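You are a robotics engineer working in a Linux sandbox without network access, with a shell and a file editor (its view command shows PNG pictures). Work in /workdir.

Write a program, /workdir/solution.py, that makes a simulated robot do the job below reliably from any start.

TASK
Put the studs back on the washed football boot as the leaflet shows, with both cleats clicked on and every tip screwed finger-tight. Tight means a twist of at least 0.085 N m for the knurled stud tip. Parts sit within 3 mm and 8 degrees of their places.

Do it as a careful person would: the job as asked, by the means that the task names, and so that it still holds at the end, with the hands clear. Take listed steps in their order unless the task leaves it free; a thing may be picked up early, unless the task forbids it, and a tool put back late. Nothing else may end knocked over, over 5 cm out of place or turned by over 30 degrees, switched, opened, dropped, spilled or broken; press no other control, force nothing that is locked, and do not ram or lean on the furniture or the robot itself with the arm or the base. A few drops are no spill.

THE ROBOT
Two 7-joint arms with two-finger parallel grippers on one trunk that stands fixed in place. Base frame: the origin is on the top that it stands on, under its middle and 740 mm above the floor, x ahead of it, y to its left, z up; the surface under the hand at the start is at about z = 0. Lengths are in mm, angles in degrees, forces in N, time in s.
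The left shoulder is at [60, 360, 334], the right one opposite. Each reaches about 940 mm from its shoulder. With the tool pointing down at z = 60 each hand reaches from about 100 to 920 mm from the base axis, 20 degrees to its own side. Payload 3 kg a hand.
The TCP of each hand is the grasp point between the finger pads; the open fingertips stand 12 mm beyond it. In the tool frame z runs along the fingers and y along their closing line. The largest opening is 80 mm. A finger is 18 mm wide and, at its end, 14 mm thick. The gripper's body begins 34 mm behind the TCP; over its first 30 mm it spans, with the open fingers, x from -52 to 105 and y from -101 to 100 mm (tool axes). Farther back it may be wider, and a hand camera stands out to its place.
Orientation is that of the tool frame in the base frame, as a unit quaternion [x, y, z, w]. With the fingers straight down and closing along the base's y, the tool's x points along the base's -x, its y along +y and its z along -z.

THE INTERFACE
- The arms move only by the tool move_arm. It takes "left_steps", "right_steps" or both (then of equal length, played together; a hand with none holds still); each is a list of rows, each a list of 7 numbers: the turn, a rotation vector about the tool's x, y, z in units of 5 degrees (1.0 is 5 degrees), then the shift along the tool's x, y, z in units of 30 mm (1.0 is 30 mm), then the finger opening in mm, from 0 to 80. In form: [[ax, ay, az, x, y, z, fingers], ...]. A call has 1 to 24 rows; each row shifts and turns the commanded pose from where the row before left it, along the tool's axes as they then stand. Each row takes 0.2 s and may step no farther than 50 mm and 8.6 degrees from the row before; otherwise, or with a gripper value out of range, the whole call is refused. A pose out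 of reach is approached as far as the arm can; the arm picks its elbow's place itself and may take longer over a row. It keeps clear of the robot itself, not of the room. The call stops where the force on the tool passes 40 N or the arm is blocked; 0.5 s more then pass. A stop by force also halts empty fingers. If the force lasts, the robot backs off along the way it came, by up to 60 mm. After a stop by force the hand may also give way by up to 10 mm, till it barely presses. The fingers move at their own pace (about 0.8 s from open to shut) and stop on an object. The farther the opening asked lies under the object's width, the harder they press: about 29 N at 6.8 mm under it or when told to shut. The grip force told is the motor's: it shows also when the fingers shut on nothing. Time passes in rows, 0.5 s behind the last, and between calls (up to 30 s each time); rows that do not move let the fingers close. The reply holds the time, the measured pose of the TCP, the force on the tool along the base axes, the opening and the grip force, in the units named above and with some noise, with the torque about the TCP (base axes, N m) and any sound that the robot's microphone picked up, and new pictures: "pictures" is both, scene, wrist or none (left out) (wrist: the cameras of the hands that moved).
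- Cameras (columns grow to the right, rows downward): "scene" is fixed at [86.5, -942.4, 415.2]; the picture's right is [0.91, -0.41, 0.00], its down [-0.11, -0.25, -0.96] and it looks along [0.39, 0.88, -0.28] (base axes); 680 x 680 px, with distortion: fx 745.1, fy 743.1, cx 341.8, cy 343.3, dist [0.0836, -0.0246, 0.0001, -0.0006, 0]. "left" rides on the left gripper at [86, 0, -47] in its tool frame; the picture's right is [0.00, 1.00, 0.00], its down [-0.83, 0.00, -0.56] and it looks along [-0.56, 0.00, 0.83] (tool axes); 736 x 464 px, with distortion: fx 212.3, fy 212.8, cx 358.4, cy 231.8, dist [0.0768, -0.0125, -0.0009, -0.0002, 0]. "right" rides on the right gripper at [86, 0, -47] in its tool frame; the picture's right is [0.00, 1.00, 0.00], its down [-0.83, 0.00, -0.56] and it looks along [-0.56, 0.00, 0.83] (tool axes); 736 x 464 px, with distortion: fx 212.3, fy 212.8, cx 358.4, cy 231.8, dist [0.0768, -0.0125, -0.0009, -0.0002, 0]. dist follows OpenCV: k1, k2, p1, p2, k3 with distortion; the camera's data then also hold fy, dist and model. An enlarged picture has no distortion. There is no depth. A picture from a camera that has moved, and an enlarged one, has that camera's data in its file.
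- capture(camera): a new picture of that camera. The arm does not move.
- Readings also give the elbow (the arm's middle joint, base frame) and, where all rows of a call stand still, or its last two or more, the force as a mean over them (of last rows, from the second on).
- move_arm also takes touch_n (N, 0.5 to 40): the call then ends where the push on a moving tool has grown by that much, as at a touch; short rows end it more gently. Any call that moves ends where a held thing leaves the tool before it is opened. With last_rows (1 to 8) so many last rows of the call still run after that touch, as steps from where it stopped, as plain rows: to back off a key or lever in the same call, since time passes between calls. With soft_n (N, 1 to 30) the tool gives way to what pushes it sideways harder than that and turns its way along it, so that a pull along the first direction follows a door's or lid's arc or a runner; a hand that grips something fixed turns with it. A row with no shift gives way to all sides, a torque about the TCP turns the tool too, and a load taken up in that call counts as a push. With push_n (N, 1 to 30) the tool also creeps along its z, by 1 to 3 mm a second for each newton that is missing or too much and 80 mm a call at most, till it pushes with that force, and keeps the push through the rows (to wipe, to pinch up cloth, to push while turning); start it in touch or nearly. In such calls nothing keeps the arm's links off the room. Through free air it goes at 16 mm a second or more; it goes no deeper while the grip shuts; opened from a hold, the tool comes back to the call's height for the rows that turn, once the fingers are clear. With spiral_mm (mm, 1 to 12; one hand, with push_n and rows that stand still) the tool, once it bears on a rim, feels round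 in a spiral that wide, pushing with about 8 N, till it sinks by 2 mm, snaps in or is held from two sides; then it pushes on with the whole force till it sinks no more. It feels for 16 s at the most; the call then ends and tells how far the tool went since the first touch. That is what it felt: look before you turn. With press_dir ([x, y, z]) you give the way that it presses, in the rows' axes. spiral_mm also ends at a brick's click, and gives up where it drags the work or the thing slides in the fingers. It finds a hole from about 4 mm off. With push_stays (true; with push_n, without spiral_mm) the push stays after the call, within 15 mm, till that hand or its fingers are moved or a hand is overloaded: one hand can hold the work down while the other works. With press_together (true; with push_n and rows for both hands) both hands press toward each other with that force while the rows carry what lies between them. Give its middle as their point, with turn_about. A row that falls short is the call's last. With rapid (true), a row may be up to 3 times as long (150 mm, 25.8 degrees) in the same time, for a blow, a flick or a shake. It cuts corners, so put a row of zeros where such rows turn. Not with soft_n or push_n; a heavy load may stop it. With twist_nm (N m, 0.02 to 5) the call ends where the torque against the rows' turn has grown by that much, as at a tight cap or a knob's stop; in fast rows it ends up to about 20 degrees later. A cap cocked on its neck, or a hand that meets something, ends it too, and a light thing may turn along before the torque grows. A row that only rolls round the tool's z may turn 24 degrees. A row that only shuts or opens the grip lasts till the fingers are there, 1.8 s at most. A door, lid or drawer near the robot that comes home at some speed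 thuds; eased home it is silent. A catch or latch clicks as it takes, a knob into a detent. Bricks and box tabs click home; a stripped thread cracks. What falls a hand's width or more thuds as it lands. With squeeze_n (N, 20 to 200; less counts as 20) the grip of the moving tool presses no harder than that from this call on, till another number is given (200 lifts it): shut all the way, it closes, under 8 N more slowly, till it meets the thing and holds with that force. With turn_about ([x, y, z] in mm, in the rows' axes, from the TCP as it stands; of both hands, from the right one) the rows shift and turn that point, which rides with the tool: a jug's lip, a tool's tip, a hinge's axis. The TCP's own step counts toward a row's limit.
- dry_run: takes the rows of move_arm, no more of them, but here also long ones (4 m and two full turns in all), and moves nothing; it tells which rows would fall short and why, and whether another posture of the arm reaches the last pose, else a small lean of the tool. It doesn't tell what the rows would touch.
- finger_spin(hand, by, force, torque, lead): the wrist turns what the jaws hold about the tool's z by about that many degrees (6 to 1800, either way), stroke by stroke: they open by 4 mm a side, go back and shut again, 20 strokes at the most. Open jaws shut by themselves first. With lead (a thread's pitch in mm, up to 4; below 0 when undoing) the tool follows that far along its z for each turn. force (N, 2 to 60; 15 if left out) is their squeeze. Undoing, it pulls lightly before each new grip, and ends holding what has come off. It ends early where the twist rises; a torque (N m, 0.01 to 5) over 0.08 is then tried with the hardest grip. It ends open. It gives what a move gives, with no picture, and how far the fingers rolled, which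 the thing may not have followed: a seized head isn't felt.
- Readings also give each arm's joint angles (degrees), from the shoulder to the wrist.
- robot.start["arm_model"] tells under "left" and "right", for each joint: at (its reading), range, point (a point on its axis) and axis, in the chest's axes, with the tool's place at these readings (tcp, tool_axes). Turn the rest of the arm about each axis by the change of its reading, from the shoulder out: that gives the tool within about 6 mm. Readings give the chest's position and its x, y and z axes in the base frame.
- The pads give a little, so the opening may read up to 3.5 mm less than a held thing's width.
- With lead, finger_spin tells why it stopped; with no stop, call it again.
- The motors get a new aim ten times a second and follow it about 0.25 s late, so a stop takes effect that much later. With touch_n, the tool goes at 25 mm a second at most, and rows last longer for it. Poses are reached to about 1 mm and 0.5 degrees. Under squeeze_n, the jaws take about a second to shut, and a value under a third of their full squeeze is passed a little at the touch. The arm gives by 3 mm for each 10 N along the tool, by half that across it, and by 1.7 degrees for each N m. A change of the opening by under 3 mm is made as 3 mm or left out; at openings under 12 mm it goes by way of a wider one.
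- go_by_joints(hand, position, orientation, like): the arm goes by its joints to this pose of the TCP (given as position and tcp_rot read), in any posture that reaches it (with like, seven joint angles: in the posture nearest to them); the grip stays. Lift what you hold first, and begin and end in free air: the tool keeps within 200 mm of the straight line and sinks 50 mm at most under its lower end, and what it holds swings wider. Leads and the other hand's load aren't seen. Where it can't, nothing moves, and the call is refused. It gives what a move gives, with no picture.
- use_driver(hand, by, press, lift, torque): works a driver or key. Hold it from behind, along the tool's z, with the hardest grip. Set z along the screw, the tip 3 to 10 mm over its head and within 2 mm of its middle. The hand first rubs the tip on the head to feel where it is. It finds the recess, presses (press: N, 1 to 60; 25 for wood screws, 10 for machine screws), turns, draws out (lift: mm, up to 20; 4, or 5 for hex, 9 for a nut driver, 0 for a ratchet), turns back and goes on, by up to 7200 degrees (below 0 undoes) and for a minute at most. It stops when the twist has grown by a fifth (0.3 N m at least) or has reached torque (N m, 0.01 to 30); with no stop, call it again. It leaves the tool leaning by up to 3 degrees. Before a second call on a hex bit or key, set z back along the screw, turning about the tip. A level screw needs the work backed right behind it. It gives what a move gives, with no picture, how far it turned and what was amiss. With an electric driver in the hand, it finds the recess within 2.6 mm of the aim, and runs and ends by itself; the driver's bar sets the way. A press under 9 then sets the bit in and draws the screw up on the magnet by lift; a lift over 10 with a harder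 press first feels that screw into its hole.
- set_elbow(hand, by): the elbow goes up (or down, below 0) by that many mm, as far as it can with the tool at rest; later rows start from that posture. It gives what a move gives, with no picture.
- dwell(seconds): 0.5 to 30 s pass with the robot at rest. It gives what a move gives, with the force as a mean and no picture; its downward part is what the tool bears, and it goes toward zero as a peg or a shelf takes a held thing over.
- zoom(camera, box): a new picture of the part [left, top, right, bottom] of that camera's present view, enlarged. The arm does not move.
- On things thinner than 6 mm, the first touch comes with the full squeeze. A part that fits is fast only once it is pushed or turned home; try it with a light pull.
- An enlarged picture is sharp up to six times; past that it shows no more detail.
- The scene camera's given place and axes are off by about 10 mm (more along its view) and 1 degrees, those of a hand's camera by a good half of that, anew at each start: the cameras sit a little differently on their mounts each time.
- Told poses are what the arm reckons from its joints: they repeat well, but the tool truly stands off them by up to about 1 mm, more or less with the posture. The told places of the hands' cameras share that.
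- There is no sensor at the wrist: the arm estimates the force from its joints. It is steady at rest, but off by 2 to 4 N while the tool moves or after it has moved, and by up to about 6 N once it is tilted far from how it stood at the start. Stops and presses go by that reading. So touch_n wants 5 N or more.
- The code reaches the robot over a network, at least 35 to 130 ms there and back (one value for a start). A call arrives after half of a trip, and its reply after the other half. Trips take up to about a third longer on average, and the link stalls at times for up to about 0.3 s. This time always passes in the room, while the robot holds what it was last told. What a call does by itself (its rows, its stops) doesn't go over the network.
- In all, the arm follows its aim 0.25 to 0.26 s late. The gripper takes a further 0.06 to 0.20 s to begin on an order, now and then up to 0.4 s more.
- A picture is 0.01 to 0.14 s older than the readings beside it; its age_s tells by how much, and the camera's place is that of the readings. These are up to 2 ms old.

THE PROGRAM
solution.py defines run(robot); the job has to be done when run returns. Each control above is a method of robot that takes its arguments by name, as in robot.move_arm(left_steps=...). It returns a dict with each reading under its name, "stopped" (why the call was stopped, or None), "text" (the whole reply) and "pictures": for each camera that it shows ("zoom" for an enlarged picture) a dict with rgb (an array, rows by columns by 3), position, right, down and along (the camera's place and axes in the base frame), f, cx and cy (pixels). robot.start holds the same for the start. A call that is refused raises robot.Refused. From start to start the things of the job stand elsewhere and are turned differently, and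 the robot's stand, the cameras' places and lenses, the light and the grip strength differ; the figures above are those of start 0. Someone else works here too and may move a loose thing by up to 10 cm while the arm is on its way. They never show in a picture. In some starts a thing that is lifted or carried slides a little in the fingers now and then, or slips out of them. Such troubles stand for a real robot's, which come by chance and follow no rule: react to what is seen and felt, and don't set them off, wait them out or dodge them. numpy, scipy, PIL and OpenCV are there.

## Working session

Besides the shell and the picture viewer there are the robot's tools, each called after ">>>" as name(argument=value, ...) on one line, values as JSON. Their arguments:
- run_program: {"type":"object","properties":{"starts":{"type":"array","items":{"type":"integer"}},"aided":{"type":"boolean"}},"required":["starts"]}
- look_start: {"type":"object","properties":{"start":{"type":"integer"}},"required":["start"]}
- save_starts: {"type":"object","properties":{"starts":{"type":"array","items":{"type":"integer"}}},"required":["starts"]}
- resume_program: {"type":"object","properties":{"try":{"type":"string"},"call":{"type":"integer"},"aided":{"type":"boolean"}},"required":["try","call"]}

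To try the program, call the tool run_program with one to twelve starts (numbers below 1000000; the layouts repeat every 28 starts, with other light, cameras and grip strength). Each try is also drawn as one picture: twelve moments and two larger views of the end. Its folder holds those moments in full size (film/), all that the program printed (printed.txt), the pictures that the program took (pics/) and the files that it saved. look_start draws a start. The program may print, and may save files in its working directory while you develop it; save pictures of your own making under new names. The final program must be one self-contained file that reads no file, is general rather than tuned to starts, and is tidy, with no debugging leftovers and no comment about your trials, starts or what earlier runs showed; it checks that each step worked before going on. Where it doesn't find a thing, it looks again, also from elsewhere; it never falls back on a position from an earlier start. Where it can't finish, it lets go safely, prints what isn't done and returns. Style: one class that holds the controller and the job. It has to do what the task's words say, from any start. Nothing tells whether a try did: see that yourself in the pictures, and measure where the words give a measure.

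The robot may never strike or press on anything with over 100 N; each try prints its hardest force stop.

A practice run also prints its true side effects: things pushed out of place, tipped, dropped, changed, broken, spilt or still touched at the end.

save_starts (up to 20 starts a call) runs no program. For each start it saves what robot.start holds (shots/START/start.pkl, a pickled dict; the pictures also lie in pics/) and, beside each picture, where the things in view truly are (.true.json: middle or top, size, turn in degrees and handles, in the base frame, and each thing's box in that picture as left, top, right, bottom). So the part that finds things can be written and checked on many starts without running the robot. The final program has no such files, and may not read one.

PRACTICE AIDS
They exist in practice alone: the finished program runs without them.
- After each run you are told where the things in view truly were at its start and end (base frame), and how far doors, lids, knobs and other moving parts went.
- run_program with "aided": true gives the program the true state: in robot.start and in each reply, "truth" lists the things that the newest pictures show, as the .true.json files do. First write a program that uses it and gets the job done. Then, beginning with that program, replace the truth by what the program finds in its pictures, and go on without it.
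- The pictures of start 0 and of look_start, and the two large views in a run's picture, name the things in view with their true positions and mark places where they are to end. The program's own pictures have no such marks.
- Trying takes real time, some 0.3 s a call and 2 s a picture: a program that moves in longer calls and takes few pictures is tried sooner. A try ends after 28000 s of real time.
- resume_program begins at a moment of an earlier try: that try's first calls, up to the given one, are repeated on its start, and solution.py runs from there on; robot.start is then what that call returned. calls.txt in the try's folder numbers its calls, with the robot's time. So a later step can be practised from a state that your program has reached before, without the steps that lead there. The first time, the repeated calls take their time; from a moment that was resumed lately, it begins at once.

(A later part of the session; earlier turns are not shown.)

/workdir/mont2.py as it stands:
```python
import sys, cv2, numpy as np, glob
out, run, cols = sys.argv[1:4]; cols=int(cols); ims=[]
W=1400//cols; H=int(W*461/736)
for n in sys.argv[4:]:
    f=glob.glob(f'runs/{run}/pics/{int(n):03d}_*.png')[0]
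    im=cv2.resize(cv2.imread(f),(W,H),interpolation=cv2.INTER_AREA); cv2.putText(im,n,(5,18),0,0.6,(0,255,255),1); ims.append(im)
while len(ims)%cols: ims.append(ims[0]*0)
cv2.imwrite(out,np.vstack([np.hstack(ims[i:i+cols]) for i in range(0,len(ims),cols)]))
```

```bash
cd /workdir && sed -n 620,1130p job.py
```

```text
        axes = np.array([picture["right"], picture["down"], picture["along"]]).T
        return picture["position"] + axes @ mount[:3], axes @ Rotation.from_rotvec(mount[3:], degrees=True).as_matrix()

    def project(self, picture, points, mount=None):
        """Pixels of points; those behind the camera or far outside its view come out far off the picture."""
        place, axes = self.viewpoint(picture, mount)
        seen = (points - place) @ axes
        flat = seen[..., :2] / np.maximum(seen[..., 2:], 1e-3)
        if "dist" in picture:
            k1, k2, p1, p2 = picture["dist"][:4]
            square = np.minimum((flat ** 2).sum(-1, keepdims=True), 4.5)
            stretch = 1 + k1 * square + k2 * square ** 2 + 2 * np.clip(flat, -2, 2) @ [[p2], [p1]]
            flat = flat * stretch + square * [p2, p1]
        pixels = flat * [picture["f"], picture.get("fy", picture["f"])] + [picture["cx"], picture["cy"]]
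        return np.clip(pixels, -9e3, 9e3)

    @staticmethod
    def within(picture, pixels, border=0):
        return ((pixels >= border) & (pixels <= np.subtract(picture["rgb"].shape[1::-1], 1 + border))).all(-1)

    def photograph(self, hand, box=None):
        """A picture of a hand's camera, or of a box in its view, without the camera's colour cast."""
        reply = self.robot.capture(camera=hand) if box is None else self.robot.zoom(camera=hand, box=box)
        picture, = reply["pictures"].values()
        return {**picture, "rgb": picture["rgb"] / self.tint[hand], "hand": hand, "opening": self.opening[hand],
                "arms": {h: self.joints(h) for h in HANDS}}

    def zoom(self, hand, points, margin):
        """An enlarged picture that shows the points with a margin around them."""
        lens = self.lens_at(hand, *self.pose(hand))
        corners = np.reshape(points, (-1, 1, 3)) + margin * np.vstack([np.eye(3), -np.eye(3)])
        pixels = self.project(lens, corners.reshape(-1, 3))
        full = np.array(lens["rgb"].shape[1::-1], float)
        size = full * np.clip((np.ptp(pixels, axis=0) / full).max(), 1 / 6, 1)
        corner = np.clip((pixels.min(0) + pixels.max(0) - size) / 2, 0, full - size)
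        return self.photograph(hand, np.r_[corner, corner + size].astype(int).tolist())

    def in_sight(self, picture, points):
        """Which points lie in the picture and are hidden neither by the room nor by the arms."""
        shown = self.within(picture, self.project(picture, points), 16)
        ends = points[shown]
        sight = self.viewpoint(picture)[0] - ends
        rays = ends[:, None] + sight[:, None] * np.linspace(0, 0.9, 45)[:, None] ** 1.5
        lens = self.lens[picture["hand"]]
        in_tool = -sight @ self.viewpoint(picture)[1] @ [lens["right"], lens["down"], lens["along"]]
        gaps = [self.room_distance(rays).min(1), self.seat_distance(rays).min(1),
                *(self.base_distance(h, rays).min(1) for h in HANDS),
                np.where(abs(in_tool[:, 1]) < -in_tool[:, 0] * (picture["opening"] / 2 + 26) / 77,
                         in_tool[:, 2] + 0.85 * in_tool[:, 0], 1)]
        for hand, joints in picture["arms"].items():
            balls, radii = (self.arm_balls if hand == picture["hand"] else self.all_balls)(hand, joints)
            offsets = balls - ends[:, None]
            shares = np.clip(np.einsum("nki,ni->nk", offsets, sight) / (sight ** 2).sum(1, keepdims=True), 0, 0.9)
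            gaps.append((np.linalg.norm(offsets - shares[..., None] * sight[:, None], axis=-1) - radii).min(1))
        shown[shown] = np.minimum.reduce(gaps) > 0
        return shown

    def sight_map(self, picture, grid):
        """Which points of a fine grid are in sight."""
        coarse = self.in_sight(picture, grid[3::6, 3::6]).astype(np.uint8)
        return cv2.resize(coarse, grid.shape[1::-1], interpolation=cv2.INTER_NEAREST) > 0

    @staticmethod
    def level_grid(middle, half, pitch):
        """A level grid of points about a middle; its rows run along y and its columns along x."""
        xs, ys = (np.arange(-round(h / pitch), round(h / pitch) + 1) * pitch for h in np.broadcast_to(half, 2))
        return np.stack([*np.meshgrid(xs, ys), np.zeros((len(ys), len(xs)))], axis=-1) + middle

    def sample(self, picture, grid, image=None):
        """The picture's colours, or the values of an image made from it, at a grid of points."""
        image = (picture["rgb"] if image is None else image).astype(np.float32)
        pixels = self.project(picture, grid).astype(np.float32)
        return cv2.remap(image, pixels, None, cv2.INTER_LINEAR, borderMode=cv2.BORDER_REPLICATE)

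    def can_see(self, eye, target, margin):
        """Whether the line of sight to a part passes everything else by a margin."""
        sight = np.linspace(target + 2 * UP, eye, 40)[1:]
        return min(self.room_distance(sight).min(), self.low_distance(sight, target).min()) > margin

    def look_at(self, hand, target, distances, attitudes, raised=0.0):
        """Takes the easiest posture, if any, in which the target shows so many degrees over the picture's middle."""
        self.park(self.other(hand), target)
        lens, found = self.lens[hand], []
        sight = self.turn(1, raised) @ lens["along"]
        for distance, (yaw, tilt) in itertools.product(distances, attitudes):
            axes = self.attitude(yaw, tilt)
            posture = self.best_posture(hand, target - axes @ (lens["position"] + distance * sight), axes)
            if posture and self.free_air(hand, posture[0]).min() > 15:
                found.append(posture)
        if found:
            self.travel(hand, min(found, key=itemgetter(1))[0])
            self.call("dwell", seconds=0.5)
        return bool(found)

    def look_down(self, hand, target, heights):
        """Brings a hand's camera about straight over the target, and tells whether it could."""
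        return self.look_at(hand, target, heights, itertools.product((0, 180, -25, 25, 155, 205), (14, 22)), raised=15)

    def handiest(self, spot):
        """The hands, first the one whose shoulder is at the easier distance from a spot."""
        return sorted(self.sole, key=lambda hand: abs(np.linalg.norm((spot - self.shoulder[hand])[:2]) - 480))

    # ------------------------------------------------------------------ the boot and the leaflet

    @staticmethod
    def greenness(rgb):
        red, green, blue = np.moveaxis(rgb.astype(np.float32), -1, 0)
        return (green - np.maximum(red, blue)) / (green + 12)

    @staticmethod
    def likeness(image, pattern):
        """Normalised correlation with an image of values from 0 to 1. A faint weave makes blank areas score 0."""
        weave = 0.02 * (np.indices(image.shape).sum(0) % 2)
        return cv2.matchTemplate(np.float32(image + weave), np.float32(pattern), cv2.TM_CCOEFF_NORMED)

    def spot_boot(self, picture):
        """The boot's (x, y, yaw) from the green patch of its sole and the brass on it, or None."""
        def brass(pose):
            windows = [self.sample(picture, self.level_grid(bush, 8, 1.0)) for bush in self.placed(BUSHES, pose)]
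            return sum((window[..., 0] / (window[..., 1] + 1)).max() for window in windows)

        grid = self.level_grid([400, 0, SOLE], (400, 700), 2.0)
        green = (self.greenness(self.sample(picture, grid)) > 0.12).astype(np.uint8)
        count, labels = cv2.connectedComponents(cv2.morphologyEx(green, cv2.MORPH_OPEN, np.ones((3, 3))))
        for points in (grid[labels == label][:, :2] for label in range(1, count)):
            (x, y), size, turned = cv2.minAreaRect(points.astype(np.float32))
            if 230 < max(size) < 280 and 75 < min(size) < 112 and 4 * len(points) > 0.6 * size[0] * size[1]:
                yaw = (turned + 90 * (size[0] < size[1])) % 180 - 90
                return np.array(max((x, y, yaw), (x, y, yaw + 180), key=brass))
        return None

    def spot_leaflet(self, picture):
        """The leaflet's (x, y, yaw) from the pattern of its green drawings, or None."""
        green = np.clip((self.greenness(picture["rgb"]) - 0.03) / 0.09, 0, 1)
        slant = np.array([[0, 1, 0], [np.cos(LEAFLET_LEAN), 0, np.sin(LEAFLET_LEAN)], [0, 0, 0]])
        pose, quality = np.array([490.0, -100, 0]), 0.0
        for pitch, ahead, aside, swing in ((8, 200, 480, 24), (3, 15, 24, 4)):
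            face = self.level_grid([0, 120, 0], (216, 120), pitch)[..., None, :2]
            pattern = np.linalg.norm((face - DRAWINGS[:, :2]) / DRAWINGS[:, 2:], axis=-1).min(-1) < 1
            strip = self.level_grid([0, 120, 0], (216 + aside, 120), pitch) @ slant
            found = []
            swings = np.arange(-swing, swing + 1, pitch / 3)
            for shift in itertools.product(range(-ahead, ahead + 1, pitch), [0], swings):
                seen = self.sample(picture, self.placed(strip, pose + shift), green)
                match = self.likeness(seen, pattern)[0]
                foot = self.placed(np.array([0, pitch * match.argmax() - aside, 0]), pose + shift)
                found.append((match.max(), *foot[:2], pose[2] + shift[2]))
            quality, *pose = max(found)
            pose = np.array(pose)
        return pose if quality > 0.48 else None

    def get_bearings(self, hand):
        """Finds the camera's colour cast, the boot and the leaflet from high above; then calibrates the camera."""
        for x, y in ((310, -40), (380, -180), (450, -320), (330, 140), (250, -100)):
            if not self.look_down(hand, np.array([x, y, 0.0]), (480, 520)):
                continue
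            picture = self.photograph(hand)
            table = self.level_grid([280, 0, 5], (180, 450), 8)
            grey = np.median(self.sample(picture, table)[self.in_sight(picture, table)], axis=0)
            self.tint[hand] *= grey / grey.mean()
            picture["rgb"] /= grey / grey.mean()
            boot = self.spot_boot(picture)
            if self.leaflet is None:
                self.leaflet = self.spot_leaflet(picture)
            if boot is not None and self.leaflet is not None:
                self.boot = boot
                self.calibrate(hand)
                self.boot = self.sole[hand][:3].copy()
                leaflet = self.spot_leaflet(picture)
                self.leaflet = self.leaflet if leaflet is None else leaflet
                return
        raise Trouble(f"the {hand} camera does not find the boot and the leaflet")

    def find_boot_again(self):
        """Looks from high above where the boot stands now."""
        self.adrift = False
        for hand, (x, y) in itertools.product(HANDS, ((0, 0), (80, -60), (80, 60))):
            if self.look_down(hand, np.r_[self.boot[:2] + (x, y), 0], (480, 520)):
                boot = self.spot_boot(self.photograph(hand))
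                if boot is not None:
                    shift = np.r_[(boot - self.boot)[:2], (boot - self.boot + 90)[2] % 180 - 90]
                    for sole in [self.boot, *self.sole.values()]:
                        sole[:3] += shift * (np.linalg.norm(shift * [1, 1, 1.5]) > 5)
                    return
        raise Trouble("the boot is not to be found")

    def bush_ring(self, picture, near, reach, collared=False):
        """Where a bush's brass ring shows in the level plane through near, with the match's quality.

        Inside a collar the ring's outer edge takes on the collar's colour, so there its hole is matched.
        """
        pitch = 0.15
        red, green, _ = np.moveaxis(self.sample(picture, self.level_grid(near, reach + 6.9, pitch)), -1, 0)
        brass = np.clip(((red - green) / (red + green + 10) - 0.01) / 0.08, 0, 1)
        radius = np.linalg.norm(self.level_grid([0, 0, 0], 6.9, pitch), axis=-1)
        if collared:
            ring, hole = np.interp(radius, [2.3, 2.8, 3.5, 4.2], [0, 1, 1, 0]), np.interp(radius, [2.1, 2.6], [1, 0])
            match = cv2.matchTemplate(brass, np.float32(ring / ring.sum() - hole / hole.sum()), cv2.TM_CCORR)
        else:
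            match = self.likeness(brass, np.interp(radius, [2.8, 3.1, 4.8, 5.1], [0, 1, 1, 0]))
        row, column = np.add(np.unravel_index(match[1:-1, 1:-1].argmax(), np.subtract(match.shape, 2)), 1)
        peak = [index + 0.5 * (a - c) / min(a - 2 * b + c, -1e-6) for index, (a, b, c) in
                ((column, match[row, column - 1:column + 2]), (row, match[row - 1:row + 2, column]))]
        return near + np.r_[(np.array(peak) - (len(match) - 1) / 2) * pitch, 0], match[row, column]

    def on_sole(self, hand, points, sole=None):
        """Points of the boot's frame as this arm reckons them."""
        sole = self.sole[hand] if sole is None else sole
        return self.placed(points, sole) + sole[3] * UP

    def calibrate(self, hand):
        """Looks at the bushes from several sides to find both the sole's pose and the camera's mount."""
        self.sole[hand] = np.r_[self.boot, 0.0]
        middle = self.on_sole(hand, BUSHES.mean(0))
        heading = np.degrees(np.arctan2(*(middle - self.shoulder[hand])[1::-1]))
        sightings, views = [], 0
        for distance, swing, tilt in ((0, 0, 0), (150, -70, 25), (150, 0, 0), (150, 80, 35), (330, 160, 20),
                                      (150, 160, 5), (150, 110, -10), (150, 30, 40)):
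            yaws = heading + MIRROR[hand][0] * (swing + np.array([-15, 0, 15]))
            attitudes = itertools.product(yaws, (tilt - 8, tilt, tilt + 8))
            if distance and not self.look_at(hand, middle, distance + np.array([0, 30, 65]), attitudes):
                continue
            before = len(sightings)
            for group in (BUSHES[:2], BUSHES[2:]):
                picture = self.zoom(hand, self.on_sole(hand, group), 20)
                for bush in group:
                    ring, quality = self.bush_ring(picture, self.on_sole(hand, bush), 14 if views < 4 else 5)
                    if quality > 0.55:
                        sightings.append((picture, bush, self.project(picture, ring), views))
            if len(sightings) >= before + 3:
                views += 1
                error = self.adjust(hand, sightings)
                if views >= 5 and error < 0.2:
                    return
            else:
                del sightings[before:]
        if views < 4 or error > 0.4:
            del self.sole[hand]
            raise Trouble(f"the {hand} camera does not make out the bushes")

    def adjust(self, hand, sightings):
        """Fits the mount and the sole's pose to sighted bushes and tells the usual miss in mm."""
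        views = sightings[-1][3] + 1

        def misses(values):
            mount, sole, wobble = values[:6], values[6:10], values[10:].reshape(views, 3)
            seen = [(self.project(picture, self.on_sole(hand, bush, sole) + wobble[view], mount) - pixel)
                    * 170 / picture["f"] for picture, bush, pixel, view in sightings]
            return np.r_[np.ravel(seen) / 0.07, wobble.ravel() / 0.25, mount / [8, 8, 8, 1, 1, 1], sole[3] / 0.8]

        first = np.r_[self.mount[hand], self.sole[hand], np.zeros(3 * views)]
< truncated lines 252-269 >
...gles), 0 * angles])
        for (r0, h0), (r1, h1) in zip(profile, profile[1:]):
            cosine = (r0 + (r1 - r0) * (eye[2] - h0) / (h1 - h0)) / max(eye[0], 1e-6) if h1 > h0 else 2
            for sine in np.sqrt(1 - cosine ** 2) * np.array([1, -1]) if abs(cosine) < 1 else ():
                ends = np.array([[r0 * cosine, r0 * sine, h0], [r1 * cosine, r1 * sine, h1]])
                points.append(np.linspace(*ends, int((h1 - h0) / 0.9) + 2)[1:-1])
                tangents.append(np.tile(self.unit(ends[1] - ends[0]), (len(points[-1]), 1)))
        points, tangents = np.vstack(points), np.vstack(tangents)
        sight = points[:, None] + self.unit(eye - points)[:, None] * np.arange(0.4, 20, 0.5)[:, None]
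        cells = np.clip(np.stack([sight[..., 2] + 10, np.hypot(sight[..., 0], sight[..., 1])]) * 20, 0, 399).astype(int)
        section = cv2.fillPoly(np.zeros((400, 400), np.uint8), [np.round((profile + [0, 10]) * 20).astype(np.int32)], 1)
        hidden = cv2.erode(section, np.ones((5, 5)))[cells[0], cells[1]].any(1)
        if jaws is not None:
            place, axes, opening = jaws
            x, y, z = np.moveaxis((sight @ frame + middle - place) @ axes, -1, 0)
            hidden |= ((abs(x) < 10) & (z < FINGERTIP + 0.7) & (abs(abs(y) - opening / 2 - 7) < 7.9)).any(1)
        elif self.slab_distance(middle) < 25:
            hidden |= (self.slab_distance(sight[:, 2::4] @ frame + middle) < -0.3).any(1)
        return points[~hidden] @ frame, tangents[~hidden] @ frame

    def ribs(self, picture, part):
        """Points (from its middle) and tangents of the knurl that a tip shows in an enlarged picture."""
        axis = part["axis"]
        side = np.cross(axis, self.unit(self.viewpoint(picture)[0] - part["at"]))
        count = int(90 * np.linalg.norm(side)) * (part["kind"] == "tip")
        angles, side = np.linspace(-1.2, 1.2, count), self.unit(side)
        spiral = np.c_[6.85 * np.cos(angles), 6.85 * np.sin(angles), np.arange(count) * 0.382 % 1 * 6 - 1.5]
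        points = spiral @ [np.cross(side, axis), side, axis]
        points = points[self.slab_distance(points + part["at"] + 9 * np.cross(side, axis)) > 0]
        return points, np.tile(axis, (len(points), 1))

    def edges_in(self, picture, points, tangents):
        """Pixels and normals of edge points."""
        pixels, ahead = self.project(picture, np.array([points, points + 0.1 * tangents]))
        return pixels, self.unit(ahead - pixels)[:, ::-1] * [1, -1]

    def scale_at(self, picture, point):
        """Pixels to the millimetre at a point."""
        place, axes = self.viewpoint(picture)
        return picture["f"] / max((point - place) @ axes[:, 2], 1.0)

    def cut_out(self, picture, point, radius, scale):
        """The part of an enlarged picture around a point, at no more than so many pixels to the millimetre."""
        factor = min(1.0, scale / self.scale_at(picture, point))
        rgb = cv2.resize(picture["rgb"], None, fx=factor, fy=factor, interpolation=cv2.INTER_AREA)
        half = int(1.3 * radius * factor * self.scale_at(picture, point)) + 1
        left, top = np.round(factor * self.project(picture, point)) - half
        rgb = cv2.warpAffine(rgb, np.array([[1, 0, -left], [0, 1, -top]]), (2 * half, 2 * half),
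                             borderMode=cv2.BORDER_REPLICATE)
        return {**picture, "rgb": rgb, "f": picture["f"] * factor,
                "cx": (picture["cx"] + 0.5) * factor - 0.5 - left, "cy": (picture["cy"] + 0.5) * factor - 0.5 - top}

    @staticmethod
    def slopes(rgb, blur):
        """Colour gradients across and down a picture, as shares of the brightness."""
        smooth = np.log(cv2.GaussianBlur(rgb.astype(np.float32), (0, 0), blur) + 20)
        return [cv2.Sobel(smooth, cv2.CV_32F, dx, 1 - dx) * blur / 8 for dx in (1, 0)]

    @staticmethod
    def edge_strength(across, down, normals):
        """From 0 to 1, how well gradients bear out edges with these normals."""
        with_normal = np.linalg.norm(across * normals[..., :1] + down * normals[..., 1:], axis=-1)
        with_edge = np.linalg.norm(across * normals[..., 1:] - down * normals[..., :1], axis=-1)
        clear = np.maximum(with_normal - with_edge, 0)
        return clear / (clear + 0.04)

    def borne_out(self, picture, slopes, points, tangents):
        """From 0 to 1, how well a picture's gradients bear out each of these edge points."""
        pixels, normals = self.edges_in(picture, points, tangents)
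        across, down = (cv2.remap(slope, np.float32([pixels]), None, cv2.INTER_LINEAR)[0] for slope in slopes)
        return self.edge_strength(across, down, normals)

    def all_round(self, picture, slopes, part):
        """From 0 to 1, how well a part's outline shows in its weaker directions, given the picture's contrast."""
        points, tangents = self.outline(picture, part)
        if len(points) < 10:
            return 0.0
        gain = 0.08 / np.clip(np.percentile(np.linalg.norm(np.concatenate(slopes, axis=-1), axis=-1), 90), 0.016, 0.08)
        strengths = self.borne_out(picture, gain * np.array(slopes), points + part["at"], tangents)
        normals = self.edges_in(picture, points + part["at"], tangents)[1]
        sectors = np.degrees(np.arctan2(normals[:, 1], normals[:, 0])) % 180 // 30
        return np.sort([strengths[sectors == sector].mean() for sector in np.unique(sectors)])[:3].mean()

    def stands_alone(self, picture, slopes, part):
        """Whether a part lies on the bare table and shows edges where nothing around it does."""
        steepness = np.linalg.norm(np.concatenate(slopes, axis=-1), axis=-1)
        offsets = np.stack(np.indices(steepness.shape)[::-1], axis=-1) - self.project(picture, part["at"])
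        radius = np.linalg.norm(offsets, axis=-1) / self.scale_at(picture, part["at"])
        within, around = steepness[radius < 9], steepness[abs(radius - 19) < 5]
        return not self.ground(part["at"]) and np.percentile(within, 75) > 1.5 * np.percentile(around, 97)

    def search(self, picture, guesses, reach, jaws=None, plane=np.eye(3)[:2], ribbed=False):
        """Each guess moved, within reach in a plane, to where its outline fits best; the best comes first."""
        shifts = self.level_grid([0, 0, 0], reach, 0.35).reshape(-1, 3)[:, :2]
        shifts = shifts[np.linalg.norm(shifts, axis=1) <= reach] @ plane
        picture = self.cut_out(picture, guesses[0]["at"], reach + 16, 3.5)
        across, down = self.slopes(picture["rgb"], 1.1)
        maps = [self.edge_strength(across, down, np.array([np.cos(a), np.sin(a)])) for a in np.arange(12) * np.pi / 12]
        border = 20
        maps = np.pad(np.array(maps, np.float32), [(0, 0), (border, border), (border, border)])
        moved = self.project(picture, guesses[0]["at"] + shifts) - self.project(picture, guesses[0]["at"])
        span = int(abs(moved).max()) + 2
        columns, rows = np.round(moved).astype(int).T + span
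        found = []
        for guess in guesses:
            edges = [self.outline(picture, guess, jaws), *[self.ribs(picture, guess)] * ribbed]
            points, tangents = map(np.vstack, zip(*edges))
            pixels, normals = self.edges_in(picture, points + guess["at"], tangents)
            total = np.zeros((2 * span + 1, 2 * span + 1), np.float32)
            bins = np.round(np.arctan2(normals[:, 1], normals[:, 0]) * 12 / np.pi).astype(int) % 12
            for (column, row), facing in zip(np.round(pixels).astype(int) + border - span, bins):
                window = maps[facing, max(row, 0):row + len(total), max(column, 0):column + len(total)]
                if window.shape == total.shape:
                    total += window
            score = total[rows, columns] / max(len(pixels), 20)
            found.append({**guess, "at": guess["at"] + shifts[score.argmax()], "fit": score.max()})
        return sorted(found, key=lambda part: -part["fit"])

    def refine(self, picture, part, play, hinge=None, jaws=None):
        """The part's pose fitted finely; play holds its likely shifts as rows, and it may turn about the hinge."""
        freedoms = 3 + (hinge is not None)
        values, sizes = np.zeros(freedoms), np.linalg.norm(play, axis=1)

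        def posed(values):
            spin = Rotation.from_rotvec(np.zeros(3) if hinge is None else hinge * values[3] * 8, degrees=True)
            return part["at"] + values[:3] @ self.unit(play), spin.as_matrix()

        def fit(values):
            middle, spin = posed(values)
            return self.borne_out(picture, slopes, middle + points @ spin.T, tangents @ spin.T).mean()

        for blur in (0.3, 0.15):
            middle, spin = posed(values)
            moved = {**part, "at": middle, "axis": spin @ part["axis"]}
            points, tangents = np.array(self.outline(picture, moved, jaws)) @ spin
            if len(points) < 10:
                return {**part, "fit": 0.0}
            slopes = self.slopes(picture["rgb"], max(0.9, blur * self.scale_at(picture, middle)))
            simplex = np.vstack([values, values + 1.5 * blur * np.eye(freedoms)])
            values = minimize(lambda v: 0.01 * ((v[:3] / sizes) ** 2).sum() - fit(v), values, method="Nelder-Mead",
                              options={"initial_simplex": simplex, "xatol": 0.02, "fatol": 1e-3}).x
        middle, spin = posed(values)
        return {**part, "at": middle, "axis": spin @ part["axis"], "fit": fit(values)}

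    # ------------------------------------------------------------------ the survey of the table

    def table_grid(self, level, pitch):
        return self.level_grid([self.boot[0] / 2 + 210, self.boot[1], level], (self.boot[0] / 2 + 190, 590), pitch)

    @staticmethod
    def hues(rgb):
        """Masks of the blue, the orange and the colourless pixels, and how brown each pixel is."""
        red, green, blue = np.moveaxis(np.log(rgb + 6), -1, 0)
        return {"cleat": blue - red > 0.55, "orange": red - green > 0.5, "grey": abs(red - blue) < 0.25,
                "brown": np.clip(np.minimum(red - blue, 5 * (red - green)), 0, 0.6)}

    def tiles(self, spot):
        """Enlarged pictures of the table around a spot, by whichever hand can look down on it."""
        for hand in self.handiest(spot):
            if self.look_down(hand, spot, (400, 440)):
                return [self.photograph(hand, [left, top, left + 250, top + 157])
                        for top in (24, 165) for left in (121, 355)]
        return []

    def find_boards(self, pictures):
        """Notes the poses of the boards that show in full. Glare makes wood pale, so several shades are tried.

        A part of the peg board can pass for the block, so the peg board's place is taken first.
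        """
        grid = self.table_grid(0, 1.0)
        sights = [self.sight_map(picture, grid + 15 * UP) for picture in pictures]
        known, self.boards = self.boards, {}
        for name, (length, width, height) in BOARDS.items():
            brown = sum(shown * np.minimum(*(self.hues(self.sample(picture, grid + level * UP))["brown"]
                                             for level in (0, height)))
                        for picture, shown in zip(pictures, sights))
            poses = [known[name]] if name in known else []
            for shade in (0.14, 0.4, 0.2, 0.3) if pictures else ():
                wood = cv2.morphologyEx((brown > shade * sum(sights)).astype(np.uint8), cv2.MORPH_OPEN, np.ones((5, 5)))
                for contour in cv2.findContours(wood, cv2.RETR_EXTERNAL, cv2.CHAIN_APPROX_NONE)[0]:
                    middle, size, turned = cv2.minAreaRect(contour)
                    if (abs(max(size) - length) < 10 and abs(min(size) - width) < 10
                            and cv2.contourArea(contour) > 0.7 * length * width):
                        poses.append(np.r_[grid[0, 0, :2] + middle, turned + 90 * (size[0] < size[1])])
            self.boards |= {name: pose for pose in poses
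                            if all(np.linalg.norm((pose - other)[:2]) > 90 for other in self.boards.values())}

    def ground(self, point):
        """The level that a part at this place stands on: the sole, a pin's shoulder, a slab or the table."""
        if point[2] > 100:
            return DECK
        if (np.linalg.norm((self.pins() - point)[:, :2], axis=1) < 13).any():
            return PINS[0, 2]
        for pose, size in self.slabs():
            if (abs(self.local(point, pose)[:2]) < np.divide(size[:2], 2)).all():
                return size[2]
        return 0.0

    def round_spots(self, picture, grid):
        """Places on a grid where the picture has edges all around, as a small part has, each with its roundness."""
        pitch = np.linalg.norm(grid[0, 1] - grid[0, 0])
        shown = self.sight_map(picture, grid)
        if not shown.any():
            return []
        left, top, width, height = cv2.boundingRect(shown.astype(np.uint8))
        window = np.s_[max(top - 15, 0):top + height + 15, max(left - 15, 0):left + width + 15]
        grid, shown = grid[window], shown[window]
        across, down = self.slopes(self.sample(picture, grid), 1.5)
        sides = []
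        for normal in np.exp(2j * np.pi * np.arange(12) / 12):
            spoke = np.zeros((27, 27), np.uint8)
            for step in np.arange(4.5, 10, 0.4) * normal / pitch:
                spoke[13 + round(step.imag), 13 + round(step.real)] = 1
            strength = self.edge_strength(across, down, np.array([normal.real, normal.imag]))
            sides.append(cv2.dilate(strength, spoke, borderValue=0))
        roundness = cv2.GaussianBlur(np.sort(sides, axis=0)[1:7].mean(0), (0, 0), 2)
        peaks = shown & (roundness > 0.47) & (roundness == cv2.dilate(roundness, np.ones((21, 21))))
        return zip(grid[peaks], roundness[peaks])

    def stances(self, kind, spot, step):
        """The ways in which a part can rest at a spot, the upright one first."""
        axes = [self.turn(2, heading) @ self.turn(1, tilt) @ UP for tilt in SHAPES[kind]["tilts"]
                for heading in (range(0, 360, step) if tilt % 180 else [0])]
        return [self.resting(kind, spot, axis) for axis in axes]

    def resting(self, kind, spot, axis):
        """A part with this axis that rests on the ground at a spot."""
        part = {"kind": kind, "at": np.r_[spot[:2], 0.0], "axis": axis}
        return {**part, "at": part["at"] + (self.ground(spot) - self.underside(part)) * UP}

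    @staticmethod
    def underside(part):
        """The height of a part's lowest point."""
        radius, level = SHAPES[part["kind"]]["profile"].T
        upright = part["axis"][2]
        return part["at"][2] + (level * upright - radius * np.sqrt(max(1 - upright ** 2, 0))).min()

    @staticmethod
    def tilt_of(part):
        return int(round(np.degrees(np.arccos(np.clip(part["axis"][2], -1, 1)))))

    def kinds_at(self, picture, spot):
        """The kinds of part that the colours around a spot allow."""
```

```bash
cd /workdir && python mont2.py /tmp/a.png 054_start222 4 605 641 675 709 776 865 882 898 905 906 907 908 914 918 924 927 931 945 1047 1067 1075 1076 1077 1078 1094 1104 1124 1134 1153 1169 1203 1218 1290 1303 1307 1317 1334 1379
```

```text
(no output)
```

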